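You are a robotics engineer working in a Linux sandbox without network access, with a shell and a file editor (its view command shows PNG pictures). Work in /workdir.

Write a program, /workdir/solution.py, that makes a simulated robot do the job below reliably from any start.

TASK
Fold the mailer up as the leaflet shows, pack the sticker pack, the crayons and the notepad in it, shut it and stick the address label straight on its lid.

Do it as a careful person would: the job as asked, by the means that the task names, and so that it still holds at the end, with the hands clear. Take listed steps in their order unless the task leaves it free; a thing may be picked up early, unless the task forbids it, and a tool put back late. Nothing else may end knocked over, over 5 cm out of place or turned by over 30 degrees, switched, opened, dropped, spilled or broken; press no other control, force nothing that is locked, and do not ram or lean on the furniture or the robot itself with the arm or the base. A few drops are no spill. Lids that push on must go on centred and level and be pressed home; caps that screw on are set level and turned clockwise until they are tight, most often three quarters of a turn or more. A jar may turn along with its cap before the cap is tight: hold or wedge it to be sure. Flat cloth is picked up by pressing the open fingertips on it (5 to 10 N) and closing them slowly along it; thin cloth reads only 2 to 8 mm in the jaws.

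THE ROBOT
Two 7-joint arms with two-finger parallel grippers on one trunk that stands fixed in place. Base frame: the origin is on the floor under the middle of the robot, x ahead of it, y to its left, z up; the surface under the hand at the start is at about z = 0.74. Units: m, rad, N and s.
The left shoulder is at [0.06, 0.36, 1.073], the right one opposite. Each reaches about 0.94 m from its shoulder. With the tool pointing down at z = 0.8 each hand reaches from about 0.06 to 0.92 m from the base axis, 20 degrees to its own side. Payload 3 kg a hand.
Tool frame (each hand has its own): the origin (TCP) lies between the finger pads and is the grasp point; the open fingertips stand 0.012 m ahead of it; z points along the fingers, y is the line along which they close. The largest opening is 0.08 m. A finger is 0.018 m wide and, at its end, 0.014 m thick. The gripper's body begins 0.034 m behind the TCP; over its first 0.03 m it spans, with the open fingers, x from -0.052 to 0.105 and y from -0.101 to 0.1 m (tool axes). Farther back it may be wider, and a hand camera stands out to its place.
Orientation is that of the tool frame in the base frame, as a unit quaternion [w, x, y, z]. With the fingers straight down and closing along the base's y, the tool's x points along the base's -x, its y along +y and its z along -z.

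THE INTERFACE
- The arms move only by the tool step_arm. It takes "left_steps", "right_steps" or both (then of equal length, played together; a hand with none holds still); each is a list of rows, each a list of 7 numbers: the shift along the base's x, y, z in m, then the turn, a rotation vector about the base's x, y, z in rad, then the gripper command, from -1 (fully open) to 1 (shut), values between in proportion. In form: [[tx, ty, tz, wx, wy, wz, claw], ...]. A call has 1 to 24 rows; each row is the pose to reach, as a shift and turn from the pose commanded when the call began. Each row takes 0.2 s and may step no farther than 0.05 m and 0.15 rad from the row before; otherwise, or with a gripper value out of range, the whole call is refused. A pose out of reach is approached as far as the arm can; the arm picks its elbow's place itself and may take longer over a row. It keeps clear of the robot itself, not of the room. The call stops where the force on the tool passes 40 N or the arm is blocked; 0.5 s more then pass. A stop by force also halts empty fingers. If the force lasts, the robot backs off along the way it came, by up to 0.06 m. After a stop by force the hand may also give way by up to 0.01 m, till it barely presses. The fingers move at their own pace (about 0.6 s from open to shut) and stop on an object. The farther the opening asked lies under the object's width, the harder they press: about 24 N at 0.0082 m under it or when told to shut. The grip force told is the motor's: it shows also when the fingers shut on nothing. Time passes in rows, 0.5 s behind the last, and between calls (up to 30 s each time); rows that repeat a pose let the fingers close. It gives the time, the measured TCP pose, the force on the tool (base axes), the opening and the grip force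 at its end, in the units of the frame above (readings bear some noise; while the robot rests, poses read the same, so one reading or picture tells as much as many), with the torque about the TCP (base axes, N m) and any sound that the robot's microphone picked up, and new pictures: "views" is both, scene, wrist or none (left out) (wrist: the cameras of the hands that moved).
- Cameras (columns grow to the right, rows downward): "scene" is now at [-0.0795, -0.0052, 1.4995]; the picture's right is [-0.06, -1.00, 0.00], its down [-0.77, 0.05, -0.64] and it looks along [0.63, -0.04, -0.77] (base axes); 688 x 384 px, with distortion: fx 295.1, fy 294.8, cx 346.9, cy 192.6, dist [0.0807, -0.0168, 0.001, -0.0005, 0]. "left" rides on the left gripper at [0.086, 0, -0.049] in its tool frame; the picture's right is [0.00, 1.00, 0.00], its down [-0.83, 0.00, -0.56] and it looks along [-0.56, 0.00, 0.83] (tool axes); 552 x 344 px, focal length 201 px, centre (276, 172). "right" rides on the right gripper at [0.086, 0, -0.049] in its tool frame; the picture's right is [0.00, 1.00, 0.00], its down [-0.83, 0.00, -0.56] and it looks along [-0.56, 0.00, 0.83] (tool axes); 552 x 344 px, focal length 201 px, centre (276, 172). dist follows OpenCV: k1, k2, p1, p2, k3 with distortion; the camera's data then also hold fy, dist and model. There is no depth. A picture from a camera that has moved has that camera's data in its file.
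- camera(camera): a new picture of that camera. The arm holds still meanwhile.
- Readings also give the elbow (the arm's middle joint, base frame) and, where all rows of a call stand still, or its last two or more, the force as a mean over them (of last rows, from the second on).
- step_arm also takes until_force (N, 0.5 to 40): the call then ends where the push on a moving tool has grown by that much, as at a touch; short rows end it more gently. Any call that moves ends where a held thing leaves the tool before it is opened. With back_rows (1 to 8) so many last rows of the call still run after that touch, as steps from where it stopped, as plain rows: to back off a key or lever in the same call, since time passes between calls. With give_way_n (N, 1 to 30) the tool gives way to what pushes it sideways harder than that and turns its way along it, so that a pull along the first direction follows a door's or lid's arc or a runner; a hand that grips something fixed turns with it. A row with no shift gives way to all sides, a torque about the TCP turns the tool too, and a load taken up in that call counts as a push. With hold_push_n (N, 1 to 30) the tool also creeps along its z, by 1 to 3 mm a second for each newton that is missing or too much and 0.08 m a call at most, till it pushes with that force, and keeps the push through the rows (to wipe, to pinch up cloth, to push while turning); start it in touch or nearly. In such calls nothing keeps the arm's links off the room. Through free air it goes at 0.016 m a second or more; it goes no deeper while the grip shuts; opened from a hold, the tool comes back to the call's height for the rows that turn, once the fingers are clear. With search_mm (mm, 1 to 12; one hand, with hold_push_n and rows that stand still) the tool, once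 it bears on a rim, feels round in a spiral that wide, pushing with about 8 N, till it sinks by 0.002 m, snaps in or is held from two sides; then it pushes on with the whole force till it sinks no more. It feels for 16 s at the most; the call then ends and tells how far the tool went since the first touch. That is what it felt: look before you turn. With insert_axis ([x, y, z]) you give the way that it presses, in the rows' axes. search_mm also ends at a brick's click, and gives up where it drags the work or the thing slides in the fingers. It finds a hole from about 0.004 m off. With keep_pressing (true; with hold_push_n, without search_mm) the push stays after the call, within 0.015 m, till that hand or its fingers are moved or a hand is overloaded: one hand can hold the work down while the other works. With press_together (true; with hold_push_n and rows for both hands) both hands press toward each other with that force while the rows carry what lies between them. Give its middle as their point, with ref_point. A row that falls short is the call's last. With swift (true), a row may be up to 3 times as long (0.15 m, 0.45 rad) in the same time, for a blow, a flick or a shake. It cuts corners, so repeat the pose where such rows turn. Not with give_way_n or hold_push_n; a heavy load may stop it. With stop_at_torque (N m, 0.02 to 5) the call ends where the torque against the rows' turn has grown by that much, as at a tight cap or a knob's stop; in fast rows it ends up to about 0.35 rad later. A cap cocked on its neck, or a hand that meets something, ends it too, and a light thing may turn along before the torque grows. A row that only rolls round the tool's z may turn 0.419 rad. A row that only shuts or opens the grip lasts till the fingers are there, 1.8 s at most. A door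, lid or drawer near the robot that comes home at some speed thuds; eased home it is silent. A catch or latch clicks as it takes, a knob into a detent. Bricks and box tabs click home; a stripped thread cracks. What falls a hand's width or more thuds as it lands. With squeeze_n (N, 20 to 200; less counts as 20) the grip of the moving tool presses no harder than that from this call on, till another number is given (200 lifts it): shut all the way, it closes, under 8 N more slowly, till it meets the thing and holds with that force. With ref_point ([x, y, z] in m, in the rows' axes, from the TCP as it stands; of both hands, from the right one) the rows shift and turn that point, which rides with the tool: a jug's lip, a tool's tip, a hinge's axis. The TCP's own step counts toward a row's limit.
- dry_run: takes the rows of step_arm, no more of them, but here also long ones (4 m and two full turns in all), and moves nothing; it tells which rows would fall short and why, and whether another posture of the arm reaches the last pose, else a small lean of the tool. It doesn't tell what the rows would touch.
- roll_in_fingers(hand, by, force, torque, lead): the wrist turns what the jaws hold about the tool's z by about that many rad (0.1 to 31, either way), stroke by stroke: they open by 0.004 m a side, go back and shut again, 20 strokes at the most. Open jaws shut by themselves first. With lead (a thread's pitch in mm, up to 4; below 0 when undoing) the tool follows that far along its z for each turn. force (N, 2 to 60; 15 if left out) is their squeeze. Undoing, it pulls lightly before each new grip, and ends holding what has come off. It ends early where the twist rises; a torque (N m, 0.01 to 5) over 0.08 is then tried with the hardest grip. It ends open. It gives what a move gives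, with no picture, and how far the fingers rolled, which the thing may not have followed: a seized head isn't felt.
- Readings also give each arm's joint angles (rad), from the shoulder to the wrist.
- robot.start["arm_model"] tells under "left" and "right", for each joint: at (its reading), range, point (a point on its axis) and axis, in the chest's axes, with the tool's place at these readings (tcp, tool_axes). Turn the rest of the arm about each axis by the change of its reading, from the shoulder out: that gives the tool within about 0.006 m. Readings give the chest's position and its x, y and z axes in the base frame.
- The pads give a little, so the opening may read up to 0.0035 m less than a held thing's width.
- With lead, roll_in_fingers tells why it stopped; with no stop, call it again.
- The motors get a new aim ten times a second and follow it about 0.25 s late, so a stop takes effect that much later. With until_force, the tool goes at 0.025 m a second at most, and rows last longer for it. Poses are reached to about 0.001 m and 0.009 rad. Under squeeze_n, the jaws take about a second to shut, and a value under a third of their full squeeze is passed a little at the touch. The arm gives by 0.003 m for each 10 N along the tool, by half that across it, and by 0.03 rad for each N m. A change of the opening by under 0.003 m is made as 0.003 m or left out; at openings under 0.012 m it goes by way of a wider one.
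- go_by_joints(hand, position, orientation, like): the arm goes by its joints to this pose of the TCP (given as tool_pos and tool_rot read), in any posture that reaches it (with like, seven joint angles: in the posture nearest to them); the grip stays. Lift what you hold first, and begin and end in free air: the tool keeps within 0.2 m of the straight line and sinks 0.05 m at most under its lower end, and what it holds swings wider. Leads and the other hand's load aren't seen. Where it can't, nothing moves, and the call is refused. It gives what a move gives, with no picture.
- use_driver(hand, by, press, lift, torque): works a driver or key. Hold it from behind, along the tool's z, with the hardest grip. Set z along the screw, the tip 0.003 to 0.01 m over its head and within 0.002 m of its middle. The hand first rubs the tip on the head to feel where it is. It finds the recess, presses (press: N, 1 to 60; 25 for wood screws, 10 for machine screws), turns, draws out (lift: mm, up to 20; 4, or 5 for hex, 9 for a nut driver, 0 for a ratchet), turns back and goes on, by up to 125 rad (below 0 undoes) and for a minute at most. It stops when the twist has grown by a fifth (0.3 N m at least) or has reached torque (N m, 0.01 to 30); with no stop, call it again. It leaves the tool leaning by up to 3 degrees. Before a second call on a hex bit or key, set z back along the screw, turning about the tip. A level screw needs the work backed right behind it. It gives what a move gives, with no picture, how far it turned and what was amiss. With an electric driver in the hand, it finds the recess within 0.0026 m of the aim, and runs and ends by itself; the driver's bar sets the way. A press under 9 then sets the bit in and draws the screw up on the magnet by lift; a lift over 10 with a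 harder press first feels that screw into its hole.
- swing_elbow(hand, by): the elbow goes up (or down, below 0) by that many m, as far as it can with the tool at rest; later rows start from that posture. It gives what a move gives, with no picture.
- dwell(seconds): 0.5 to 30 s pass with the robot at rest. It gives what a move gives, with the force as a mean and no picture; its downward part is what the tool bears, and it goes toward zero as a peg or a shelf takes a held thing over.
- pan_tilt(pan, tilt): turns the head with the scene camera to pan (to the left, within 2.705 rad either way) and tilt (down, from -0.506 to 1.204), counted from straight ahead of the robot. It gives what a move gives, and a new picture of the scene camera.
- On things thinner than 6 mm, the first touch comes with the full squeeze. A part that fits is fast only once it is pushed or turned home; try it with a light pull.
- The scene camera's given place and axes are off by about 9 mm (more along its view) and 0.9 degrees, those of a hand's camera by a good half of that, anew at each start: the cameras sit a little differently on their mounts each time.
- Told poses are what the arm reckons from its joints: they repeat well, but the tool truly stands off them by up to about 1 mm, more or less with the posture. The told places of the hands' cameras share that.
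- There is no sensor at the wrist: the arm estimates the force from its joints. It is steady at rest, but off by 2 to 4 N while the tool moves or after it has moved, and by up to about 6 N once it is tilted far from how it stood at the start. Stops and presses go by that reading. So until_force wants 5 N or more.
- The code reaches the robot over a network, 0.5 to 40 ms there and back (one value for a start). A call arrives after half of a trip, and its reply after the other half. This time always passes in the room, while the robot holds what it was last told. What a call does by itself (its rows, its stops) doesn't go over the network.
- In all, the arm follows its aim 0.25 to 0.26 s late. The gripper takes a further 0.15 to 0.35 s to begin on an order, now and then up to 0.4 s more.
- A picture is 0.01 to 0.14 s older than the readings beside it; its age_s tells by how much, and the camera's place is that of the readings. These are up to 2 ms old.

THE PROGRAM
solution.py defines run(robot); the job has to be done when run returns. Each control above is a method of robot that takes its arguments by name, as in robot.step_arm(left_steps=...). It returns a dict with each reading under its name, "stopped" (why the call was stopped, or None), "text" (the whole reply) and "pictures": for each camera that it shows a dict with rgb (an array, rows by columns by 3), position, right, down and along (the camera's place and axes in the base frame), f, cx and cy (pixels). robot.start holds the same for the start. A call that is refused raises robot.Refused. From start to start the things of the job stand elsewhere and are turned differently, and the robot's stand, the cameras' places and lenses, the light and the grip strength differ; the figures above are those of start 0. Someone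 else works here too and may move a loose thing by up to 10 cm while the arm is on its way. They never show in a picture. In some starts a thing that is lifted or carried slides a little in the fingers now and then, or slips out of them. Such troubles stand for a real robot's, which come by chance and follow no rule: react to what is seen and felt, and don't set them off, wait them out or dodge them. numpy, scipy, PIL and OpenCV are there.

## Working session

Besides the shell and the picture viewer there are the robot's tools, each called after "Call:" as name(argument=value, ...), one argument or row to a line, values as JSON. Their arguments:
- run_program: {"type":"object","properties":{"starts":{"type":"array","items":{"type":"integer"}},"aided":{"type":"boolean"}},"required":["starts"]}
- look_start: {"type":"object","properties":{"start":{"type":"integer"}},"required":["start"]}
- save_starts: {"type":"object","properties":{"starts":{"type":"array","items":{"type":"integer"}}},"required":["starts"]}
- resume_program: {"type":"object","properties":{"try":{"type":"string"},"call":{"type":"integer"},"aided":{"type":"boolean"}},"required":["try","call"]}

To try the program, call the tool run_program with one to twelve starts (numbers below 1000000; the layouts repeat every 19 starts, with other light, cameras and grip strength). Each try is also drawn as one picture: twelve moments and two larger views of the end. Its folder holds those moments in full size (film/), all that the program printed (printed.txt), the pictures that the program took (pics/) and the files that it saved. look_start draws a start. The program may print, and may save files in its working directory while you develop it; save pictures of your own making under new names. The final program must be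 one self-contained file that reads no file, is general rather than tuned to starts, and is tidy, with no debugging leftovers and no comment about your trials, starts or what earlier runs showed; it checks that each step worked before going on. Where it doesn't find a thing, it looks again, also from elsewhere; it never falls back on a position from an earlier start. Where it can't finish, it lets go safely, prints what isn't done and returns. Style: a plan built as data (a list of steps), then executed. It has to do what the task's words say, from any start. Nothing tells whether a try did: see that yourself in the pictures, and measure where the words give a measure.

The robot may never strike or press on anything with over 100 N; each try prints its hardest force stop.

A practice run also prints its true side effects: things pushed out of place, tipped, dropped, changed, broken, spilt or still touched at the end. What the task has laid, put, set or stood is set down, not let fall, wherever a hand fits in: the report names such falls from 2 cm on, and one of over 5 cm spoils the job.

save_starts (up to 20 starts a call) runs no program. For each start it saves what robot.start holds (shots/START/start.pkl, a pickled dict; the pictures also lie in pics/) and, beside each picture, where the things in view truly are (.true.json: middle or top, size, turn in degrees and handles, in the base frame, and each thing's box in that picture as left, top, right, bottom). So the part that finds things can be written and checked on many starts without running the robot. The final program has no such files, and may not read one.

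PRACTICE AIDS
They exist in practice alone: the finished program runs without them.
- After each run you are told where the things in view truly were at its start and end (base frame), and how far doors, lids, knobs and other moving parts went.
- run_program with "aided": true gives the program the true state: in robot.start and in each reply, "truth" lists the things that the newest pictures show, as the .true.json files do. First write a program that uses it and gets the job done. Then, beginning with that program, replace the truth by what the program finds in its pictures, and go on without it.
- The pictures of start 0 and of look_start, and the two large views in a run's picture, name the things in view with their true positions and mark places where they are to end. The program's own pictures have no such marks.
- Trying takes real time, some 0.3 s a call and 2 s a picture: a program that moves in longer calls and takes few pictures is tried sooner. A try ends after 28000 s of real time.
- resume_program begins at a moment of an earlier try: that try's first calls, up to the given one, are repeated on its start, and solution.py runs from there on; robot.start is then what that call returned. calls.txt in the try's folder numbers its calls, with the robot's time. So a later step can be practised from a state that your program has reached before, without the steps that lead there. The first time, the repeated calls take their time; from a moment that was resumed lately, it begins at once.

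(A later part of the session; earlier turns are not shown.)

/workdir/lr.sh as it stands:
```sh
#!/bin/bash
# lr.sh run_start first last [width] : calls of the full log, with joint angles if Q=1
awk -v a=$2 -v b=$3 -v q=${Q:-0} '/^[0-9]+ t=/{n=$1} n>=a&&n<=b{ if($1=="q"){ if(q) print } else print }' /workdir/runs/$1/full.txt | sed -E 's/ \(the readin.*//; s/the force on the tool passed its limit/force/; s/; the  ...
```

```bash
cd /workdir && grep -h -B1 'TROUBLE\|FALSE\|FAILED\|REFUSED' runs/068*/log.txt | cut -c1-330 | head -120
```

```text
127 t=202 fold_back_ear:1101 l -66,-61,39 F 1,-3,17 o2.7 g36 | r 101,22,32 F 3,1,-1 o17.2  right hand out of reach, approached as far as the arm can: row 1 (row 1: joint 1, 6 at its end (1 is at the shoulder); short by 0.005 m and 0.07 rad)
  TROUBLE a move was stopped: it fell short
--
160 t=242 fold_back_ear:1101 l -65,-61,38 F 1,-4,17 o2.7 g36 | r 101,21,32 F 1,1,1 o16.8  right hand out of reach, approached as far as the arm can: row 1 (row 1: joint 1, 6 at its end (1 is at the shoulder); short by 0.005 m and 0.07 rad)
  TROUBLE a move was stopped: it fell short
--
  #169 t=188 at 0.426,-0.019,-1 [0.99]  || M[1,3,2 y-0.4 t0] bw~1
  TROUBLE the blank does not follow the fingers
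--
241 t=302 raise_back_wall:1038 l 0,-9,116 F 2,2,0 o0.0 g16 | r 181,0,6 F 1,-0,17 o71.6  left hand out of reach, approached as far as the arm can: row 1 (row 1: the arm would meet the other arm; short by 0.005 m and 0.035 rad)
  TROUBLE a move was stopped: it fell short
--
373 t=523 roller:1166 l -93,-7,21 F 2,3,2 o18.0 g2 | r 63,-58,38 F -0,0,2 o2.9 g21 stopped in row 8 (left hand): the held thing left the tool; the commanded pose is now the  
  TROUBLE a move was stopped: stopped in row 8 (left hand): the held thing left the tool; the commanded pose is now the measured one
--
406 t=569 roller:1166 l -87,-5,45 F 1,2,2 o65.2 | r 66,-55,38 F -1,-0,5 o2.9 g21 stopped in row 5 (left hand): the force on the tool passed its limit at 46 N (the readings 
  TROUBLE a move was stopped: stopped in row 5 (left hand): the force on the tool passed its limit at 46 N (the readings are from after the stop); the commanded pose is now the measured one
--
43 t=52 slide:907 l -116,-50,91 F -0,-1,1 o0.0 g24 | r 104,68,64 F 1,1,0 o0.0 g24  right hand out of reach, approached as far as the arm can: row 3 (row 3: joint 6, 7 at its end (1 is at the shoulder); short by 0.027 m and 0.0 rad)
  TROUBLE a move was stopped: it fell short
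--
228 t=365 roller:1166 l -96,-6,22 F 0,1,1 o18.0 | r 64,-59,38 F 2,-0,2 o2.8 g31 stopped in row 8 (left hand): the held thing left the tool; the commanded pose is now the  
  TROUBLE a move was stopped: stopped in row 8 (left hand): the held thing left the tool; the commanded pose is now the measured one
--
263 t=413 roller:1166 l -90,-5,49 F -1,-0,1 o65.2 | r 68,-57,39 F 3,-0,2 o2.8 g32 stopped in row 4 (left hand): the force on the tool passed its limit at 52 N (the readings 
  TROUBLE a move was stopped: stopped in row 4 (left hand): the force on the tool passed its limit at 52 N (the readings are from after the stop); the commanded pose is now the measured one
--
77 t=90 slide:904 l -130,15,45 F 0,-0,2 o0.0 g21 | r 120,15,82 F -1,0,0 o0.0 g20  right hand out of reach, approached as far as the arm can: row 2 (row 2: the arm would meet the robot's body; short by 0.035 m and 0.0 rad)
  TROUBLE a move was stopped: it fell short
--
96 t=108 slide:904 l -129,15,46 F 0,0,0 o0.0 g20 | r 120,16,81 F -1,0,0 o0.0 g21  right hand out of reach, approached as far as the arm can: row 2 (row 2: the arm would meet the robot's body; short by 0.035 m and 0.0 rad)
  TROUBLE a move was stopped: it fell short
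--
205 t=334 roller:1166 l -96,-6,22 F 2,-2,1 o9.2 g33 | r 65,-59,38 F -2,1,1 o3.0 g32 stopped in row 3 (right hand): the force on the tool passed its limit at 40 N (the reading 
  TROUBLE a move was stopped: stopped in row 3 (right hand): the force on the tool passed its limit at 40 N (the readings are from after the stop); the commanded pose is now the measured one
--
189 t=288 fold_back_ear:1101 l -50,31,27 F 3,2,-3 o30.2 | r 66,-56,38 F 3,-6,16 o2.9 g30 stopped in row 4 (left hand): the arm was blocked (arm near the other arm); the commanded  
  TROUBLE a move was stopped: stopped in row 4 (left hand): the arm was blocked (arm near the other arm); the commanded pose is now the measured one
--
240 t=365 roller:1166 l -95,-6,22 F 3,2,-3 o18.3 | r 64,-58,38 F -2,-3,0 o2.9 g29 stopped in row 8 (left hand): the held thing left the tool; the commanded pose is now the  
  TROUBLE a move was stopped: stopped in row 8 (left hand): the held thing left the tool; the commanded pose is now the measured one
--
274 t=411 roller:1166 l -84,-4,46 F 5,-0,3 o65.5 g2 | r 67,-58,38 F -2,-3,-0 o2.9 g30 stopped in row 6 (left hand): the force on the tool passed its limit at 46 N (the readings 
  TROUBLE a move was stopped: stopped in row 6 (left hand): the force on the tool passed its limit at 46 N (the readings are from after the stop); the commanded pose is now the measured one
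--
201 t=333 roller:1166 l -94,-6,22 F 3,-1,-2 o18.7 | r 65,-59,38 F 1,0,0 o2.9 g26 stopped in row 8 (left hand): the held thing left the tool; the commanded pose is now the  
  TROUBLE a move was stopped: stopped in row 8 (left hand): the held thing left the tool; the commanded pose is now the measured one
--
234 t=378 roller:1166 l -85,-3,47 F 1,-2,2 o65.5 | r 68,-57,39 F 0,-0,-1 o2.9 g26 stopped in row 6 (left hand): the force on the tool passed its limit at 45 N (the readings 
  TROUBLE a move was stopped: stopped in row 6 (left hand): the force on the tool passed its limit at 45 N (the readings are from after the stop); the commanded pose is now the measured one
--
455 t=634 clamp_lid:1318 l -44,23,156 F -3,1,1 o74.9 | r 77,-59,60 F -0,4,2 o0.0 g30 stopped in row 8 (left hand): the held thing left the tool; the commanded pose is now the  
  TROUBLE a move was stopped: stopped in row 8 (left hand): the held thing left the tool; the commanded pose is now the measured one
--
480 t=665 clamp_lid:1318 l -45,23,160 F -1,1,1 o75.5 | r 77,-59,59 F 1,3,2 o0.0 g30 stopped in row 6 (left hand): the held thing left the tool; the commanded pose is now the  
  TROUBLE a move was stopped: stopped in row 6 (left hand): the held thing left the tool; the commanded pose is now the measured one
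--
68 t=80 raise_front_wall:1063 l -34,-36,37 F -2,-0,-1 o0.0 g24 | r 25,10,9 F 1,2,1 o0.8 stopped in row 16 (right hand): the force on the tool passed its limit at 40 N (the readin 
  TROUBLE a move was stopped: stopped in row 16 (right hand): the force on the tool passed its limit at 40 N (the readings are from after the stop); the commanded pose is now the measured one
--
132 t=180 raise_back_wall:1036 l -111,268,27 F -1,2,-1 o10.0 | r 179,0,6 F 1,2,4 o69.9 stopped in row 2 (left hand): the force on the tool passed its limit at 40 N (the readings 
  TROUBLE a move was stopped: stopped in row 2 (left hand): the force on the tool passed its limit at 40 N (the readings are from after the stop); the commanded pose is now the measured one
--
154 t=206 raise_back_wall:1036 l -85,267,28 F -0,2,-1 o10.0 | r 180,0,7 F 0,1,4 o68.6 stopped in row 4 (left hand): the force on the tool passed its limit at 40 N (the readings 
  TROUBLE a move was stopped: stopped in row 4 (left hand): the force on the tool passed its limit at 40 N (the readings are from after the stop); the commanded pose is now the measured one
--
94 t=138 approach:826 l -373,64,200 F 0,0,0 o80.0 | r 216,27,144 F -1,-1,0 o71.1  right hand out of reach, approached as far as the arm can: row 3 (row 3: the arm would meet the robot's body; short by 0.02 m and 0.087 rad)
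  TROUBLE a move was stopped: it fell short
--
108 t=153 approach:826 l -373,64,200 F -0,0,0 o80.0 | r 215,27,144 F -1,-1,1 o69.9  right hand out of reach, approached as far as the arm can: row 1 (row 1: the arm would meet the robot's body; short by 0.028 m and 0.122 rad)
  TROUBLE a move was stopped: it fell short
--
84 t=98 raise_front_wall:1063 l -34,-24,35 F -1,-1,4 o0.0 g16 | r 24,11,9 F 1,2,2 o10.0 stopped in row 16 (right hand): the force on the tool passed its limit at 40 N (the readin 
  TROUBLE a move was stopped: stopped in row 16 (right hand): the force on the tool passed its limit at 40 N (the readings are from after the stop); the commanded pose is now the measured one
--
150 t=200 raise_back_wall:1036 l -187,1,3 F 1,-0,3 o70.0 | r 108,267,26 F -0,-1,1 o0.0 stopped in row 3 (right hand): the force on the tool passed its limit at 40 N (the reading 
  TROUBLE a move was stopped: stopped in row 3 (right hand): the force on the tool passed its limit at 40 N (the readings are from after the stop); the commanded pose is now the measured one
--
175 t=226 raise_back_wall:1036 l -188,1,3 F -0,-0,3 o70.0 | r 93,270,26 F -2,-1,3 o10.0 stopped in row 4 (right hand): the force on the tool passed its limit at 40 N (the reading 
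  TROUBLE a move was stopped: stopped in row 4 (right hand): the force on the tool passed its limit at 40 N (the readings are from after the stop); the commanded pose is now the measured one
--
218 t=341 roller:1166 l -92,-7,22 F 2,1,-0 o17.0 g6 | r 64,-58,38 F -1,-1,1 o3.0 g30 stopped in row 8 (left hand): the held thing left the tool; the commanded pose is now the  
  TROUBLE a move was stopped: stopped in row 8 (left hand): the held thing left the tool; the commanded pose is now the measured one
--
252 t=388 roller:1166 l -87,-3,47 F 2,-1,3 o65.1 | r 67,-58,39 F -1,-1,2 o3.0 g30 stopped in row 6 (left hand): the force on the tool passed its limit at 44 N (the readings 
  TROUBLE a move was stopped: stopped in row 6 (left hand): the force on the tool passed its limit at 44 N (the readings are from after the stop); the commanded pose is now the measured one
```

```bash
cd /workdir && grep -n "left the tool" runs/068_start23/calls.txt | head; grep -n "roll_side" runs/068_start23/full.txt | cut -c1-260 | head -40; ls runs/068_start23
```

```text
calls.txt
film
film.png
full.txt
log.txt
pics
printed.txt
solution.py
state01.pkl
state01c.pkl
state02.pkl
state02c.pkl
state03.pkl
state03c.pkl
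state04.pkl
state04c.pkl
state05.pkl
state05c.pkl
state06.pkl
stateEND.pkl
```

```bash
cd /workdir && ./lr.sh 068_start23 215 270 200; sed -n 225,232p runs/068_start23/calls.txt | cut -c1-400
```

```text
215 t=334 swing_elbow raise_side:1142 l -203,-42,41 F -1,-3,1 o80.0 | r 66,-59,79 F 2,-1,1 o2.8 g32  
216 t=335 raise_side:1143 l -176,-42,40 F -3,-4,1 o80.0 | r 66,-59,79 F 2,-1,1 o2.8 g32  
217 t=337 raise_side:1144 l -167,-42,53 F -1,-4,1 o80.0 | r 66,-59,38 F 1,-0,10 o2.8 g32  
218 t=341 raise_side:1146 l -77,-9,94 F -3,-1,1 o59.2 | r 67,-58,38 F 4,1,9 o2.8 g32  
219 t=343 raise_side:1147 l -132,-29,78 F -1,-3,2 o79.2 | r 67,-58,38 F 3,1,9 o2.8 g32  
220 t=346 square_back_wall:1156 l -67,141,186 F -2,-4,1 o0.0 g25 | r 66,-59,38 F 1,-1,10 o2.8 g32  
221 t=349 square_back_wall:1157 l -67,25,186 F -4,1,1 o0.0 g25 | r 66,-60,38 F 2,-4,10 o2.8 g32  
222 t=351 square_back_wall:1158 l -66,101,185 F -1,-3,2 o0.0 g26 | r 66,-59,38 F 2,-1,10 o2.8 g32  
223 t=352 square_back_wall:1159 l -176,101,186 F -1,-3,1 o0.0 g25 | r 66,-59,38 F 4,-0,10 o2.8 g32  
224 t=353 roller:1166 l -202,48,167 F -1,-1,0 o15.2 | r 66,-59,38 F 1,-0,9 o2.8 g32  
225 t=355 roller:1166 l -225,-6,68 F -1,0,1 o30.0 | r 67,-59,38 F 1,-1,9 o2.8 g32  
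226 t=360 roller:1166 l -97,-5,51 F -1,0,4 o64.8 | r 68,-58,38 F 5,-1,9 o2.8 g32  
227 t=362 roller:1166 l -94,-6,21 F 2,-1,2 o64.8 | r 67,-58,38 F 4,0,8 o2.8 g32  
228 t=365 roller:1166 l -96,-6,22 F 0,1,1 o18.0 | r 64,-59,38 F 2,-0,2 o2.8 g31 stopped in row 8 (left hand): the held thing left the tool
  TROUBLE a move was stopped: stopped in row 8 (left hand): the held thing left the tool
229 t=366 back_off:1457 l -96,-6,22 F -0,1,1 o30.0 | r 64,-59,38 F 1,-0,3 o2.8 g32  
230 t=368 back_off:1458 l -96,-6,112 F -1,-0,-2 o30.0 | r 64,-59,38 F 1,-0,2 o2.8 g32  
231 t=370 let_go:950 l -96,-6,112 F -0,-0,-2 o30.0 | r 64,-59,38 F 1,-0,3 o56.4  
232 t=371 let_go:952 l -96,-6,112 F -0,0,-0 o30.0 | r 100,-101,118 F 0,-1,3 o56.4  
233 t=374 go_by_joints retire:742 l -96,-6,112 F 0,-1,0 o30.0 | r 380,-48,250 F 2,-0,1 o56.4  
234 t=376 retire:744 l -229,-33,162 F -0,-0,1 o58.8 | r 352,-48,222 F 1,-0,1 o70.4  
235 t=377 retire:744 l -329,-52,200 F -1,1,0 o80.0 | r 330,-49,200 F 1,1,1 o80.0  
236 t=378 swing_elbow retire:744 l -329,-51,201 F -1,-0,-1 o80.0 | r 331,-49,200 F 0,0,1 o80.0  
237 t=379 go_by_joints retire:746 l -330,-52,200 F -2,0,0 o80.0 | r 330,-49,200 F 1,1,1 o80.0  
238 t=380 retire:744 l -330,-52,200 F -1,0,-1 o80.0 | r 330,-49,200 F 1,1,1 o80.0  
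  #241 t=380 at 0.474,-0.000,-0 [0.97] LOW:87 BW:84 L:10 || M[-0,-1,1 y0.2 t0] LFE=90 LIWn=108 LOW=90 LWT=70 RFE=79
== 6 roll the left side over the ears (call 241, t=380, AGAIN)
242 t=381 take_hold:926 l -330,-51,200 F 1,-1,-0 o80.0 | r 330,-99,249 F 1,-0,1 o80.0  
243 t=385 go_by_joints take_hold:927 l -330,-52,200 F -1,-0,0 o80.0 | r 101,-102,119 F 1,-1,3 o80.0  
244 t=386 approach:826 l -330,-52,200 F -1,-0,-1 o80.0 | r 66,-77,89 F 4,-0,2 o56.0  
248 t=387 take_hold:929 l -330,-52,200 F -0,-1,0 o80.0 | r 66,-59,38 F 3,-1,2 o56.0  
249 t=389 take_hold:931 l -330,-52,200 F -0,-1,0 o80.0 | r 67,-59,39 F 4,-1,2 o2.8 g32  
250 t=390 carry:942 l -330,-52,200 F -0,-1,0 o80.0 | r 66,-59,38 F 5,-4,19 o2.8 g32  
251 t=391 retire:744 l -330,-51,200 F -0,-0,0 o80.0 | r 66,-59,38 F 5,-4,18 o2.8 g32  
  #253 t=391 at 0.474,0.001,-0 [0.71] BW:83 L:11 || M[1,-1,1 y0.1 t0] BW=84 FW=90 LBE=83 LFE=87 LIWn=62 L=9 RBE=83 RFE=79
254 t=393 square_back_wall:1156 l -272,-13,225 F -2,-2,2 o25.2 | r 67,-59,38 F 4,-4,18 o2.8 g32  
255 t=394 square_back_wall:1156 l -214,25,202 F -3,-3,2 o10.0 | r 67,-59,38 F 4,-4,20 o2.8 g32  
256 t=396 square_back_wall:1156 l -66,141,186 F -3,-4,3 o0.0 g25 | r 67,-59,38 F 3,-3,17 o2.8 g32  
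257 t=399 square_back_wall:1157 l -67,24,186 F -4,-1,2 o0.0 g26 | r 67,-59,38 F 5,-6,18 o2.8 g32  
258 t=401 square_back_wall:1158 l -65,102,186 F -1,-4,2 o0.0 g25 | r 67,-59,38 F 4,-4,19 o2.8 g32  
259 t=403 square_back_wall:1159 l -175,101,186 F -1,-2,2 o0.0 g25 | r 67,-59,38 F 4,-3,18 o2.8 g32  
260 t=404 roller:1166 l -201,48,167 F -2,-1,1 o15.2 | r 67,-59,38 F 4,-3,18 o2.8 g32  
261 t=406 roller:1166 l -225,-6,68 F -1,-1,1 o30.4 | r 67,-59,38 F 4,-3,18 o2.8 g32  
262 t=412 roller:1166 l -95,-6,55 F 3,-2,11 o66.0 | r 67,-59,38 F 3,-2,17 o2.8 g32  
263 t=413 roller:1166 l -90,-5,49 F -1,-0,1 o65.2 | r 68,-57,39 F 3,-0,2 o2.8 g32 stopped in row 4 (left hand): force at 52 N
  TROUBLE a move was stopped: stopped in row 4 (left hand): force at 52 N
END call 263 t=413 ['roll the left side over the ears']
225 355.1 s step_arm
226 360.4 s step_arm
227 362.2 s step_arm
228 365.0 s step_arm
229 366.5 s step_arm
230 368.1 s step_arm
231 369.8 s step_arm
232 371.3 s step_arm
```

```bash
cd /workdir && ./lr.sh 068_start26 190 300 200; cat tmp/t.py | head -60; ls tmp/*.py
```

```text
190 t=301 raise_side:1141 l -202,-42,101 F 0,-2,2 o79.9 | r 65,-59,38 F -0,-3,17 o3.0 g33  
191 t=303 raise_side:1142 l -203,-41,40 F 2,-2,1 o79.9 | r 66,-59,78 F -1,-0,-0 o3.0 g33  
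192 t=304 raise_side:1143 l -176,-42,40 F 1,-3,2 o79.9 | r 66,-59,78 F -1,0,-0 o3.0 g32  
193 t=306 raise_side:1144 l -167,-42,54 F 1,-1,1 o79.9 | r 66,-59,38 F -0,-1,8 o3.0 g33  
194 t=310 raise_side:1146 l -77,-9,94 F -1,-3,1 o60.7 | r 67,-58,38 F -1,1,7 o3.0 g33  
195 t=312 raise_side:1147 l -131,-29,78 F 2,-2,0 o78.8 | r 67,-58,38 F -2,0,9 o3.0 g33  
196 t=315 square_back_wall:1156 l -65,142,186 F -0,-2,1 o0.0 g25 | r 67,-59,38 F -3,0,9 o3.0 g33  
197 t=318 square_back_wall:1157 l -67,25,186 F -1,1,-0 o0.0 g26 | r 67,-60,38 F -0,-3,9 o3.0 g33  
198 t=320 square_back_wall:1158 l -65,103,185 F 1,-3,2 o0.0 g26 | r 67,-59,38 F 1,-1,11 o3.0 g32  
199 t=321 square_back_wall:1159 l -175,102,186 F 3,-2,1 o0.0 g26 | r 67,-59,38 F -2,-1,9 o3.0 g33  
200 t=322 roller:1166 l -202,48,167 F 2,-1,-0 o15.2 | r 67,-59,38 F -1,1,7 o3.0 g33  
201 t=324 roller:1166 l -225,-6,68 F -1,-1,1 o29.6 | r 67,-59,38 F -2,-1,9 o3.0 g32  
202 t=329 roller:1166 l -97,-6,52 F -0,1,5 o64.4 | r 68,-59,38 F 1,-1,8 o3.0 g33  
203 t=331 roller:1166 l -94,-6,20 F 1,-1,3 o64.8 | r 68,-59,38 F 1,-1,8 o3.0 g33  
204 t=333 roller:1166 l -92,-6,21 F 7,-2,-0 o18.9 g5 | r 65,-59,38 F -6,0,8 o3.0 g33  
205 t=334 roller:1166 l -96,-6,22 F 2,-2,1 o9.2 g33 | r 65,-59,38 F -2,1,1 o3.0 g32 stopped in row 3 (right hand): force at 40 N
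  TROUBLE a move was stopped: stopped in row 3 (right hand): force at 40 N
206 t=336 back_off:1457 l -96,-6,22 F 1,-1,0 o30.0 | r 66,-59,38 F -1,0,0 o3.0 g33  
207 t=337 back_off:1458 l -95,-5,112 F -1,-0,-0 o30.0 | r 66,-59,38 F -0,1,0 o3.0 g33  
208 t=339 let_go:950 l -95,-5,112 F -1,-0,-0 o30.0 | r 66,-60,38 F -1,0,-0 o55.9  
209 t=341 let_go:952 l -96,-5,112 F -0,0,0 o30.0 | r 101,-102,118 F -2,0,-1 o55.9  
210 t=344 go_by_joints retire:742 l -95,-5,113 F 1,-1,0 o30.0 | r 366,-104,250 F -2,1,-0 o55.9  
211 t=346 retire:744 l -188,28,145 F -1,-0,0 o49.2 | r 348,-98,231 F -0,-1,0 o64.8  
212 t=348 retire:744 l -278,62,178 F -0,-1,2 o67.0 | r 330,-94,213 F -0,-1,-1 o73.6  
213 t=349 retire:744 l -340,85,201 F 1,-1,1 o79.9 | r 318,-91,199 F -1,-0,0 o79.9  
214 t=350 go_by_joints retire:746 l -340,85,200 F -0,-2,1 o79.9 | r 318,-91,200 F -1,-0,-0 o79.9  
215 t=351 retire:744 l -340,85,200 F -0,-2,0 o79.9 | r 318,-91,200 F -1,-0,-0 o79.9  
  #218 t=351 at 0.426,-0.082,15 [0.96] LOW:87 BW:83 L:11 || M[-1,-0,1 y0.4 t0] bw~83 LBE=90 LWT=74 RFE=78
== 6 roll the left side over the ears (call 218, t=351, AGAIN)
219 t=352 take_hold:926 l -342,83,200 F -0,-1,1 o79.9 | r 305,-138,250 F -1,1,-0 o79.9  
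220 t=356 go_by_joints take_hold:927 l -342,83,200 F 1,-1,0 o79.9 | r 101,-102,119 F -0,1,0 o79.9  
221 t=357 approach:826 l -342,83,200 F 0,0,0 o79.9 | r 66,-78,88 F 1,1,-0 o55.9  
225 t=358 take_hold:929 l -342,83,200 F -0,-1,0 o79.9 | r 66,-59,39 F -0,1,-1 o55.9  
226 t=360 take_hold:931 l -342,83,200 F -1,-1,1 o79.9 | r 66,-59,39 F -0,1,-0 o3.0 g33  
227 t=362 carry:942 l -342,83,200 F -0,-1,0 o79.9 | r 66,-59,38 F -1,-3,20 o3.0 g33  
228 t=363 retire:744 l -342,83,200 F -1,-1,0 o79.9 | r 67,-59,38 F -1,-3,19 o3.0 g33  
  #230 t=363 at 0.428,-0.082,15 [0.93] BW:84 L:10 || M[-2,-1,2 y-0.8 t0] BW=84 FW=90 LIWn=105 LOW=90 LWT=74 L=10 RBE=83 RFE=78
231 t=364 roller:1166 l -301,50,181 F -1,1,1 o61.1 | r 65,-60,38 F -1,-2,20 o3.0 g33  
232 t=365 roller:1166 l -258,16,162 F -0,-1,1 o42.2 | r 65,-60,38 F -2,-2,19 o3.0 g33  
233 t=367 roller:1166 l -225,-6,68 F -0,-1,1 o30.0 | r 65,-60,38 F -2,-2,19 o3.0 g33  
234 t=372 roller:1166 l -98,-6,50 F -0,-1,2 o65.1 | r 65,-60,38 F -2,-1,18 o3.0 g33  
235 t=374 roller:1166 l -95,-5,20 F -0,-2,2 o65.1 | r 65,-60,38 F -1,-1,18 o3.0 g33  
236 t=376 roller:1166 l -95,-6,21 F -0,-0,1 o17.8 | r 65,-60,38 F -1,-2,19 o3.0 g33  
237 t=377 roller:1166 l -96,-5,21 F -2,1,2 o9.2 g33 | r 66,-60,38 F 0,-1,18 o3.0 g33  
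238 t=379 roller:1166 l -96,-5,21 F -9,-3,24 o9.2 g20 | r 66,-59,38 F 1,0,17 o3.0 g33  
239 t=380 roller:1166 l -96,-5,21 F -3,1,6 o9.2 g33 | r 66,-59,38 F 0,-1,19 o3.0 g33  
240 t=381 roller:1166 l -95,-6,21 F 1,1,0 o18.1 | r 66,-59,38 F 0,-0,17 o3.0 g33  
241 t=383 roller:1166 l -96,-6,22 F -2,-1,2 o9.2 g33 | r 66,-59,38 F 1,-0,18 o3.0 g33  
242 t=385 roller:1166 l -96,-5,22 F -11,-5,28 o9.2 g20 | r 66,-59,38 F 1,1,17 o3.0 g33  heard: click, click
243 t=386 roller:1166 l -96,-5,22 F -5,-2,8 o9.2 g33 | r 66,-59,38 F 1,0,18 o3.0 g33  
244 t=387 roller:1166 l -95,-6,21 F 1,-0,-1 o18.1 | r 66,-59,38 F 1,-0,18 o3.0 g33  
245 t=389 roller:1166 l -93,-6,15 F -2,-2,14 o18.1 | r 66,-59,38 F 1,0,18 o3.0 g33  
246 t=391 roller:1166 l -95,-6,90 F 0,-1,-0 o30.3 | r 66,-59,38 F 0,-0,18 o3.0 g33  
247 t=392 roller:1166 l -230,-6,140 F 1,-1,0 o60.3 | r 66,-59,38 F 1,0,17 o3.0 g34  
248 t=394 retire:744 l -272,28,162 F 1,-2,0 o68.1 | r 66,-59,38 F 1,1,17 o3.0 g33  
249 t=395 retire:744 l -314,61,186 F -0,-1,0 o75.1 | r 66,-59,38 F 0,0,16 o3.0 g33  
250 t=396 retire:744 l -342,83,200 F 1,-2,-1 o79.9 | r 66,-59,38 F 0,0,17 o3.0 g33  
  #252 t=396 at 0.428,-0.082,15 [0.93] LOW:89 BW:88 L:8 || M[-1,-1,2 y0.4 t0] BW=88 FW=90 LIWn=97 LOW=90 LWT=82 L=8 RBE=83 RFE=78
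== 7 roll the right side over the ears (call 252, t=396)
253 t=399 let_go:950 l -342,81,200 F 1,-1,-0 o79.9 | r 67,-60,38 F -0,1,-1 o55.9  
254 t=400 let_go:952 l -342,81,200 F 1,-1,-0 o79.9 | r 101,-104,113 F -1,1,0 o55.9  
255 t=404 go_by_joints retire:742 l -342,81,200 F -1,-2,0 o79.9 | r 366,-103,250 F -2,-0,-0 o55.9  
256 t=405 retire:744 l -342,81,200 F -1,-1,1 o79.9 | r 317,-91,200 F 0,-1,-1 o79.9  
  #259 t=405 at 0.428,-0.082,14 [0.96] BW:88 L:8 || M[-1,-1,1 y0.6 t0] bw~85 LBE=90 LWT=82 RBE=83 RFE=78
260 t=406 take_hold:926 l -356,32,250 F 1,0,-0 o79.9 | r 317,-89,200 F -0,-1,-1 o79.9  
261 t=409 go_by_joints take_hold:927 l -115,-102,114 F -1,-0,0 o79.9 | r 317,-90,200 F -0,-1,-1 o79.9  
262 t=410 approach:826 l -80,-77,84 F -0,-1,1 o55.9 | r 318,-90,200 F -0,-1,-0 o79.9  
266 t=411 take_hold:929 l -80,-58,34 F 1,-1,0 o55.9 | r 317,-90,200 F -1,-0,0 o79.9  
267 t=413 take_hold:931 l -80,-59,34 F -1,-1,-0 o2.6 g33 | r 317,-90,200 F -1,-1,0 o79.9  
268 t=416 carry:939 l -160,28,36 F 0,-1,-1 o2.6 g33 | r 239,-66,200 F -1,0,-1 o79.9  
269 t=417 carry:942 l -80,-58,34 F 2,-1,8 o2.6 g33 | r 330,-51,200 F -1,0,-1 o79.9  
270 t=418 retire:744 l -80,-58,34 F 1,-2,9 o2.6 g33 | r 330,-51,200 F -1,0,-1 o79.9  
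  #272 t=418 at 0.475,-0.001,-0 [0.98] BW:89 L:8 || M[-1,-0,2 y0.1 t0] BW=88 FW=90 LIWn=97 LOW=90 LWT=82 L=8 RBE=83 RFE=78
273 t=419 raise_side:1141 l -80,-59,34 F 1,-1,10 o2.6 g33 | r 281,-47,162 F -1,1,1 o79.9  
274 t=420 raise_side:1141 l -81,-59,34 F 1,-0,10 o2.6 g33 | r 234,-44,125 F 0,1,1 o79.9  
275 t=421 raise_side:1141 l -80,-60,34 F -0,0,9 o2.6 g33 | r 202,-42,101 F 1,1,1 o79.9  
276 t=423 raise_side:1142 l -80,-59,74 F 1,-1,-0 o2.6 g33 | r 202,-42,41 F -0,2,1 o79.9  
277 t=425 swing_elbow raise_side:1142 l -80,-59,74 F 0,-1,-0 o2.6 g33 | r 202,-42,41 F -1,2,1 o79.9  
278 t=426 raise_side:1143 l -80,-59,74 F -0,-1,-1 o2.6 g33 | r 176,-42,40 F 0,1,1 o79.9  
279 t=428 raise_side:1144 l -79,-59,34 F -0,-2,9 o2.6 g33 | r 167,-42,54 F 1,2,-2 o79.9  
280 t=432 raise_side:1146 l -80,-57,34 F -1,-0,9 o2.6 g33 | r 77,-9,94 F 1,-0,0 o59.2  
281 t=434 raise_side:1147 l -80,-57,34 F -4,-2,14 o2.6 g34 | r 131,-28,77 F -1,1,-1 o78.4  
282 t=435 roller:1166 l -80,-57,34 F -1,-1,9 o2.6 g33 | r 181,-18,113 F -1,1,0 o54.4  
283 t=437 roller:1166 l -80,-57,34 F -1,-1,9 o2.6 g33 | r 225,-6,68 F -1,-0,0 o29.6  
284 t=442 roller:1166 l -81,-58,34 F -3,-1,8 o2.6 g33 | r 98,-6,51 F -0,-0,3 o65.5  
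285 t=445 roller:1166 l -80,-58,34 F -3,-2,12 o2.6 g33 | r 94,-6,21 F -2,1,2 o65.5  
286 t=447 roller:1166 l -77,-58,34 F 4,-2,7 o2.6 g33 | r 92,-7,22 F -7,-1,0 o20.7 g12  
287 t=448 roller:1166 l -79,-58,34 F 2,-1,7 o2.6 g34 | r 96,-6,23 F 1,-0,3 o9.2 g33  
288 t=450 roller:1166 l -79,-58,34 F 1,0,5 o2.6 g33 | r 95,-6,22 F 4,-7,25 o9.2 g20  heard: click, click
289 t=451 roller:1166 l -79,-58,34 F 1,-2,8 o2.6 g32 | r 95,-6,22 F -0,-1,7 o9.2 g33  
290 t=452 roller:1166 l -79,-58,34 F 2,-1,5 o2.6 g33 | r 96,-6,21 F -1,0,-1 o18.1  
291 t=454 roller:1166 l -79,-58,34 F 1,-1,7 o2.6 g33 | r 93,-5,15 F -1,-2,13 o18.1  
292 t=456 roller:1166 l -79,-58,34 F 1,-1,6 o2.6 g33 | r 95,-7,90 F -1,2,-0 o30.3  
293 t=457 roller:1166 l -79,-58,34 F -1,-1,7 o2.6 g33 | r 231,-7,140 F -2,-1,-2 o59.6  
294 t=458 retire:744 l -79,-58,33 F 1,-1,7 o2.6 g33 | r 280,-28,170 F -1,1,-1 o69.9  
295 t=459 retire:744 l -79,-58,34 F -0,-1,9 o2.6 g33 | r 330,-50,200 F -2,-0,-1 o79.9  
  #297 t=459 at 0.476,-0.000,-0 [0.96] ROW:87 BW:87 L:10 || M[1,-0,2 y0.4 t0] BW=89 FW=90 LIWn=97 LOW=90 LWT=82 L=7 RBE=90 RFE=90 RIWn=91 ROW=90 RWT=88
== 8 stand the box clear of the tray (call 297, t=459)
298 t=462 carry:939 l 5,-55,36 F 0,-1,-0 o2.6 g33 | r 420,-50,200 F -1,-1,-1 o79.9  
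299 t=463 carry:942 l -80,-59,34 F -1,-1,5 o2.6 g33 | r 333,-21,200 F -1,-1,-1 o79.9  
300 t=464 retire:744 l -79,-59,34 F -2,-1,6 o2.6 g33 | r 333,-21,200 F -1,-0,-1 o79.9  
  #302 t=464 at 0.475,-0.089,-5 [0.98] BW:88 L:9 || M[1,1,2 y-0.2 t0] BW=89 FW=90 LIWn=97 LOW=90 LWT=82 L=7 RFE=90 RIWn=91 ROW=90 RWT=88
DRY=1
exec(open('offline.py').read())
import time
for s in map(int,sys.argv[1:]):
    d=Dry(s); t0=time.time()
    def g(_f=d.fake.go_by_joints,d=d,**k):
        t=d.fake.tag; d.fake.tag=t+'>J'; r=_f(**k); d.fake.tag=t; return r
    d.fake.go_by_joints=g
    try: d.play(PLAN)
    except Trouble as t: print('TROUBLE',d.fake.tag,t)
    print('==',s,f'edge {d.edge} sim {d.fake.t:.0f}s real {time.time()-t0:.0f}s',' | '.join(d.places))
    for k,v in list(d.fake.worst.items()):
        if k[0].endswith('>J') and k[1] in('mailer','room','arms','table'): d.fake.worst[k]=(v[0]-20,v[1]); continue
        if 'finger/tray' in v[1] or ('cap/m tuck' in v[1] and v[0]>-10) or (k[1]=='mailer' and (v[0]>-2 or k[0] in ('3','13','14','15'))) or (k[1]=='room' and 'finger/feeder' in v[1] and k[0]=='16'): del d.fake.worst[k]
    print('\n'.join('   '+l for l in d.fake.report(dict(reach=-1,arms=-3,table=4,room=4,mailer=0,elbow=110))))
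tmp/blk.py
tmp/chk.py
tmp/clamp.py
tmp/d_ops_old.py
tmp/e.py
tmp/e_job_057.py
tmp/e_job_061.py
tmp/e_job_062.py
tmp/e_job_066.py
tmp/ed1.py
tmp/foot.py
tmp/g1.py
tmp/g2.py
tmp/g3.py
tmp/lay.py
tmp/o1.py
tmp/o2.py
tmp/outline.py
tmp/p.py
tmp/plan.py
tmp/post.py
tmp/post2.py
tmp/post3.py
tmp/reg.py
tmp/s.py
tmp/s1.py
tmp/s2.py
tmp/t.py
tmp/t2.py
tmp/t3.py
tmp/t4.py
tmp/t5.py
tmp/t6.py
tmp/t7.py
tmp/tr.py
tmp/u.py
tmp/w1.py
tmp/wall.py
```

```bash
cd /workdir && cat offline.py | head -150; cat tmp/s.py tmp/all.sh; for d in runs/068*; do echo "$d $(grep -o 'at [0-9.]*,[-0-9.]*,[-0-9]*' $d/log.txt | cut -c4- | uniq | tr '\n' ' ')"; done
```

```text
import sys,json,glob,pickle,zlib; sys.path.insert(0,'/workdir')
import model
exec(''.join(open(f).read() for f in ['src/a_core.py','src/b_model.py']+sorted(glob.glob('src/[c-f]_*.py'))))
EDGE=[.29,.44,.29,.34,.29,.24,.34,.34,.34,.29,.34,.34,.34,.39,.29,.24,.29,.29,.39]
LEAF=[.77,.93,.73,.8,.76,.68,.78,.75,.79,.72,.84,.81,.84,.89,.69,.69,.72,.74,.84]
WALL=[.72,.82,.78,.77,.71,.64,.72,.69,.65,.73,.69,.68,.66,.86,.75,.64,.68,.66,.71]
def layout(s):
    T={t['name']:t for f in glob.glob(f'shots/{s}/pics/*.true.json') for t in json.load(open(f))['things']}
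    st,lb=T['sticker pack'],T['address label']
    tray=('tray',np.array([*st['centre'][:2],.751]),turn(UP,st['yaw']),np.array([.08,.12,.011]))
    R=turn(UP,lb['yaw']); fd=('feeder',np.array([*lb['centre'][:2],.7775])+R[:,1]*.029,R,np.array([.06,.072,.0385]))
    leaf=('leaflet',np.array([LEAF[s]+.05,-.05,.89]),np.eye(3),np.array([.03,.25,.15]))
    wall=('wall',np.array([.3,WALL[s]+.05,1.]),np.eye(3),np.array([2,.05,1.]))
    return T,[tray,fd,leaf,wall]
def panel_boxes(frame,bends):
    out=[]; P=fold(bends)
    for n,p in PANELS.items():
        A,b=P[n]; L=[(p.outline.min(0),p.outline.max(0))]; g=np.sign(p.pivot[0])
        if 'wing' in n: L=[((87,165),(136,210)),((87,143),(122,218)),((87,125),(104,226))]
        if 'ear' in n: e=np.sign(p.pivot[1]); L=[((95,62*e),(150,102*e)),((95,62*e),(130,114*e))]
        for lo,hi in L:
            lo,hi=(np.array(v,float)*(g if len(L)>1 else 1,1) for v in (lo,hi))
            out.append(('m '+n,frame.world(A@np.array([*(lo+hi)/2,1.5])+b),frame.axes@A,np.array([*abs(hi-lo)/2,1.5])/1000))
    return out
class TrueRoom(Room):
    def __init__(s,obst,edge):
        cells=s.CORNER+s.CELL*np.stack(np.mgrid[:230,:400],-1); occ=[]
        for n,c,R,h in obst[:3]: occ.append((np.abs((cells-c[:2])@R[:2,:2])<h[:2]).all(-1))
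        s.gaps=[1000*s.CELL*(distance_transform_edt(~o)-distance_transform_edt(o)) for o in (occ[0]|occ[1]|occ[2],occ[1]|occ[2],occ[2])]
class Dry(Job):
    def __init__(s,start):
        s.no=start; s.T,obst=layout(start); s.fake=model.Fake(start,obst); s.fake.edge=EDGE[start]; s.obst=obst
        Job.__init__(s,s.fake); s.fake.chains=s.arms.chains; s.edge=EDGE[start]; m=s.T['mailer']; s.mailer=Frame([*m['centre'][:2],.74],m['yaw'])
        s.hide=(); s.fake.extra=lambda:[b for b in panel_boxes(s.mailer,s.bends) if b[0][2:] not in s.hide]; s.places=[]; s.op=''
        for name in ('slide','take_hold','carry','let_go','fold_back_ear','fold_front_ear','raise_side','square_back_wall','roll_side','pick_item','locate'):
            def wrapped(*a,_f=getattr(s,name),_n=name,**k):
                old=s.fake.tag; s.fake.tag=s.op+'>'+_n
                if _n in('slide','carry'): s.places.append(f'{a[0].origin[0]:.2f},{a[0].origin[1]:.2f},{wrap(a[0].yaw+90):.0f}'); extra=s.fake.extra; s.fake.extra=None
                r=_f(*a,**k); s.fake.tag=old
                if _n in('slide','carry'): s.fake.extra=extra
                if _n=='slide': s.mailer=a[0]
                if _n=='fold_back_ear' and s.bends['back wall']<86: s.bends['back wall']=72
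                return r
            setattr(s,name,wrapped)
    def look(s,*c): return []
    def approach(s,routes,**o): s.arms.move(routes,**o)
    def locate(s,*g): s.park()
    def seek_item(s,name,views=()): t=s.T[name]; s.items[name]=Frame([*t['centre'][:2],t['centre'][2]+t['size'][2]/2],t['yaw']-90)
    def seek_label(s,views=()): t=s.T['address label']; s.label=Frame(t['centre'],t['yaw'])
    def require_packed(s,name): s.arms.go("left", s.item_grip(s.mailer, (-260, -50, 120), WIDEST)); s.locate()
    def sight_label(s,plane,lookouts,start=0):
        for p in lookouts: s.arms.go('left',p,rest=2)
        return 0,0,0
    def still_holds(s,h): return True
    def survey(s):
        s.retire({h:s.lookout(h,0) for h in HANDS}); square=Frame(s.mailer.origin,-90)
        for at,camera in (((140,-70,240),-60),((140,30,180),10)): s.arms.move({h:[square.of(h).pose(at,attitude(camera),WIDEST)] for h in HANDS},rest=2)
        for n in ITEMS: s.seek_item(n)
        s.seek_label(); s.room=TrueRoom(s.obst,s.edge)
        for f in glob.glob(f'runs/05[2-9]_start{s.no}/state01.pkl')+glob.glob(f'runs/05[45]_start{s.no}/stateEND.pkl')+glob.glob(f'runs/06*_start{s.no}/state01.pkl'): s.room.gaps=[g.astype(float) for g in pickle.loads(zlib.decompress(open(f,'rb').read()))['gaps']]
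    def play(s,plan,first=0):
        for k,step in enumerate(plan,first):
            s.op=s.fake.tag=f'{k}'; (s.survey if k==0 else lambda:step.action(s))()
            if step.check: step.check(s)
PLAN=[p._replace(check=call(lambda j,n=p.what[9:]:j.require_packed(n))) if p.what.startswith('pack') else p._replace(check=lambda j:j.locate()) if p.check is Job.locate else p for p in PLAN] if globals().get('DRY') else PLAN
def swung(pose,deg,h='right'):
    """joints for pose with the elbow swung outward by about deg"""
    a=model.Arm(h); q,e=a.ik(pose.place,pose.axes,np.array(ELBOWS_UP),100)
    def ang(q):
        P=a.fk(q)[2]; u=P[4]-P[1]; u/=np.linalg.norm(u); up=UP-u*u[2]; up/=np.linalg.norm(up); out=np.cross(u,up)*SIDE[h]
        return np.degrees(np.arctan2((P[3]-P[1])@out,(P[3]-P[1])@up))
    for i in range(400):
        d=deg-ang(q)
        if abs(d)<.5: break
        t,T,P,A=a.fk(q); J=np.vstack([np.cross(A,t-P).T,A.T]); n=np.linalg.svd(J)[2][-1]
        n*=np.sign((ang(q+1e-3*n)-ang(q))*d); q,e=a.ik(pose.place,pose.axes,q+n*min(.05,abs(d)/100),3)
    return q,a.fk(q)[2][3]
# dry run of the late steps only, from a given place: s.py start x y yaw first last
DRY=1
exec(open('offline.py').read())
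first,last=map(int,sys.argv[1:3])
for spec in sys.argv[3:]:
    s,x,y,yaw=map(float,spec.split(','))
    d=Dry(int(s)); d.survey(); d.mailer=Frame((x,y,TABLE),yaw-90)
    d.bends={'back wall':90,'front wall':90,'lid':2,**side_bends('left',LATCHED),**side_bends('right',LATCHED),**{f'{h} {e} ear':90 for h in HANDS for e in('front','back')}}
    if first>14: d.bends.update({'left lid wing':88,'right lid wing':88})
    if first>15: d.bends.update({'lid':90,'tuck flap':90})
    d.park(); d.fake.worst={}; t0=d.fake.t
    # the wing that is being pushed, and the lid that is being lowered, move along
    d.hide=('left lid wing','right lid wing') if first<15 else ('left lid wing','right lid wing','lid','tuck flap')
    try: d.play(PLAN[first:last+1],first)
    except Trouble as t: print('TROUBLE',t)
    print('==',spec,f'{d.fake.t-t0:.0f}s'); print('\n'.join('   '+l for l in d.fake.report(dict(reach=8,arms=25,table=8,room=10,mailer=10,elbow=130))))
cd /workdir; (python3 tmp/t.py 0 1 2 3 4 5 6 7 8 > tmp/o_a.txt 2>&1 & python3 tmp/t.py 9 10 11 12 13 14 15 16 17 18 > tmp/o_b.txt 2>&1; wait); cat tmp/o_a.txt tmp/o_b.txt
runs/068_start21 0.382,-0.033,-2 0.380,-0.033,-2 0.386,-0.031,-5 0.386,-0.032,-5 0.466,-0.021,-25 0.469,-0.021,-25 
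runs/068_start22 0.467,-0.026,96 0.466,-0.027,95 0.458,-0.024,85 0.456,-0.025,83 0.436,-0.031,39 0.435,-0.031,37 0.434,-0.030,31 0.434,-0.023,3 0.426,-0.019,-1 0.427,-0.019,-1 0.426,-0.020,-0 0.431,-0.019,-2 0.367,0.030,8 0.360,0.030,7 0.455,0.030,-5 0.456,0.030,-5 0.453,0.031,-5 0.470,-0.000,-0 0.472,-0.000,-0 0.471,0.002,-0 0.469,0.002,-0 
runs/068_start23 0.381,-0.068,-20 0.379,-0.073,2 0.377,-0.073,2 0.384,-0.071,-1 0.377,-0.072,-3 0.475,-0.000,-0 0.475,-0.001,-0 0.476,-0.001,-0 0.455,-0.021,-0 0.456,-0.021,-0 0.473,-0.001,-0 0.474,-0.000,-0 0.474,0.001,-0 
runs/068_start24 0.346,-0.120,3 0.328,-0.109,-1 0.325,-0.110,-1 
runs/068_start26 0.427,-0.141,3 0.426,-0.142,2 0.431,-0.140,0 0.429,-0.140,2 0.417,-0.050,14 0.417,-0.051,14 0.417,-0.050,15 0.427,-0.090,25 0.428,-0.090,24 0.426,-0.080,15 0.426,-0.082,15 0.428,-0.082,15 0.428,-0.082,14 0.475,-0.001,-0 0.476,-0.000,-0 0.475,-0.089,-5 0.474,-0.090,-5 0.474,-0.095,-5 0.474,-0.093,-5 0.473,-0.096,-5 0.475,0.001,-0 0.475,0.000,-0 0.475,0.001,-0 0.470,0.002,0 0.471,0.001,1 
runs/068_start27 0.430,-0.075,-6 0.427,-0.067,2 0.425,-0.067,1 0.431,-0.066,-1 0.424,-0.067,-3 0.471,-0.069,5 0.472,-0.069,6 0.472,-0.069,5 0.481,-0.111,-0 0.483,-0.111,-0 0.482,-0.111,-0 0.483,-0.112,-1 0.463,-0.070,10 0.462,-0.070,10 
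runs/068_start29 0.432,-0.082,-1 0.429,-0.083,-1 0.438,-0.082,-4 0.434,-0.083,-6 0.483,-0.079,-0 0.485,-0.080,-0 0.475,-0.119,5 0.475,-0.120,4 0.474,-0.080,10 0.474,-0.081,10 0.474,-0.080,9 
runs/068_start32 0.482,-0.053,-4 0.477,-0.048,1 0.476,-0.048,1 0.486,-0.045,-3 0.478,-0.046,-6 0.465,-0.019,0 0.466,-0.019,0 0.468,-0.019,-0 0.473,-0.090,7 0.469,-0.090,5 0.465,-0.020,-1 0.465,-0.022,-1 0.466,-0.000,0 0.465,0.000,0 0.465,-0.059,-5 0.465,-0.060,-5 0.466,-0.065,-6 0.466,-0.063,-6 0.466,-0.067,-6 0.465,-0.066,-6 0.466,-0.066,-5 0.461,-0.076,-3 
runs/068_start33 0.381,-0.131,3 0.378,-0.132,3 0.418,-0.138,-1 0.378,-0.130,1 0.385,-0.129,-2 
runs/068_start34 0.334,-0.103,2 0.328,-0.099,-1 0.326,-0.099,-2 0.331,-0.098,-4 
runs/068_start35 0.390,-0.117,3 0.378,-0.109,-1 0.376,-0.110,-1 0.393,-0.118,-3 0.378,-0.109,2 0.385,-0.108,-0 0.387,-0.108,-1 
runs/068_start37 0.480,-0.038,-4 0.479,-0.041,1 0.478,-0.041,1 0.484,-0.040,-1 0.476,-0.040,-4 0.468,-0.030,0 0.469,-0.030,0 0.470,-0.029,-0 0.468,-0.090,5 0.469,-0.091,5 0.468,-0.051,5 0.469,-0.051,5 0.469,-0.050,5 
```

```bash
cd /workdir && for d in runs/068*; do echo $d; grep -h "raise_front_wall:106[1-5]\|press:957" $d/full.txt | awk '/raise_front_wall:1063/{print prev; print} {prev=$0}' | cut -c1-130; done
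```

```text
runs/068_start21
66 t=73 press:957 l -35,-119,-17 F 1,-2,-0 o0.0 g28 | r 25,9,9 F 4,-3,18 o0.0 g26  
67 t=77 raise_front_wall:1063 l -35,-22,33 F 1,-8,0 o0.0 g28 | r 24,12,9 F -0,3,14 o0.0 g26  
runs/068_start22
214 t=238 press:957 l -35,-119,-16 F 1,2,1 o0.0 g16 | r 25,9,9 F 1,-2,14 o0.0 g17  
215 t=242 raise_front_wall:1063 l -34,-21,34 F 1,-2,3 o0.0 g16 | r 24,13,9 F -3,5,12 o0.0 g17  
runs/068_start23
90 t=110 press:957 l -35,-119,-16 F -1,1,-1 o0.0 g26 | r 25,9,9 F 4,-4,20 o0.0 g25  
91 t=114 raise_front_wall:1063 l -34,-23,34 F -0,-8,0 o0.0 g25 | r 24,12,9 F 1,4,16 o0.0 g26  
runs/068_start24
runs/068_start26
66 t=77 press:957 l -35,-119,-16 F 2,-1,2 o0.0 g26 | r 25,9,9 F 1,-3,15 o0.0 g25  
67 t=81 raise_front_wall:1063 l -34,-22,34 F -0,-8,2 o0.0 g26 | r 24,12,9 F -1,3,13 o0.0 g26  
runs/068_start27
84 t=96 press:957 l -35,-119,-17 F 1,1,-2 o0.0 g23 | r 25,8,9 F 1,-5,13 o0.0 g23  
85 t=100 raise_front_wall:1063 l -34,-22,33 F 1,-5,-2 o0.0 g23 | r 24,12,9 F -3,3,10 o0.0 g23  
runs/068_start29
66 t=78 press:957 l -34,-119,-16 F 1,-2,-1 o0.0 g21 | r 25,8,9 F 4,-3,14 o0.0 g20  
67 t=82 raise_front_wall:1063 l -35,-21,34 F 1,-4,-2 o0.0 g20 | r 24,12,9 F -0,4,11 o0.0 g20  
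runs/068_start32
83 t=98 press:957 l -35,-119,-16 F -2,0,-2 o0.0 g30 | r 25,8,9 F 1,-3,12 o0.0 g27  
84 t=101 raise_front_wall:1063 l -35,-23,33 F -2,-5,-4 o0.0 g29 | r 24,12,9 F -2,7,10 o0.0 g26  
runs/068_start33
67 t=76 press:957 l -35,-119,-16 F 0,1,1 o0.0 g24 | r 25,8,9 F 3,-4,20 o0.0 g24  
68 t=80 raise_front_wall:1063 l -34,-36,37 F -2,-0,-1 o0.0 g24 | r 25,10,9 F 1,2,1 o0.8 stopped in row 16 (right hand): the force 
109 t=127 press:957 l -35,-119,-16 F 2,1,-1 o0.0 g24 | r 25,9,9 F 3,-4,17 o0.0 g24  
110 t=131 raise_front_wall:1063 l -35,-22,34 F -2,-6,-2 o0.0 g24 | r 24,12,9 F -0,4,14 o0.0 g24  
runs/068_start34
82 t=97 press:957 l -35,-119,-16 F 0,-2,0 o0.0 g21 | r 25,9,9 F 4,-5,19 o0.0 g20  
83 t=100 raise_front_wall:1063 l -34,-24,33 F -1,-10,0 o0.0 g20 | r 24,12,9 F 1,2,15 o0.0 g20  
runs/068_start35
83 t=94 press:957 l -35,-119,-16 F 1,-2,1 o0.0 g16 | r 25,8,9 F 4,-4,19 o0.0 g16  
84 t=98 raise_front_wall:1063 l -34,-24,35 F -1,-1,4 o0.0 g16 | r 24,11,9 F 1,2,2 o10.0 stopped in row 16 (right hand): the force 
125 t=145 press:957 l -35,-118,-16 F 0,-2,2 o0.0 g18 | r 25,8,9 F 5,-3,20 o0.0 g18  
126 t=149 raise_front_wall:1063 l -35,-21,33 F -2,-10,2 o0.0 g18 | r 25,11,9 F 1,3,18 o0.0 g17  
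runs/068_start37
82 t=92 press:957 l -35,-119,-16 F 3,-1,1 o0.0 g22 | r 25,9,9 F 3,-5,16 o0.0 g22  
83 t=95 raise_front_wall:1063 l -34,-23,33 F 2,-7,2 o0.0 g21 | r 24,13,9 F -1,6,12 o0.0 g21  
```

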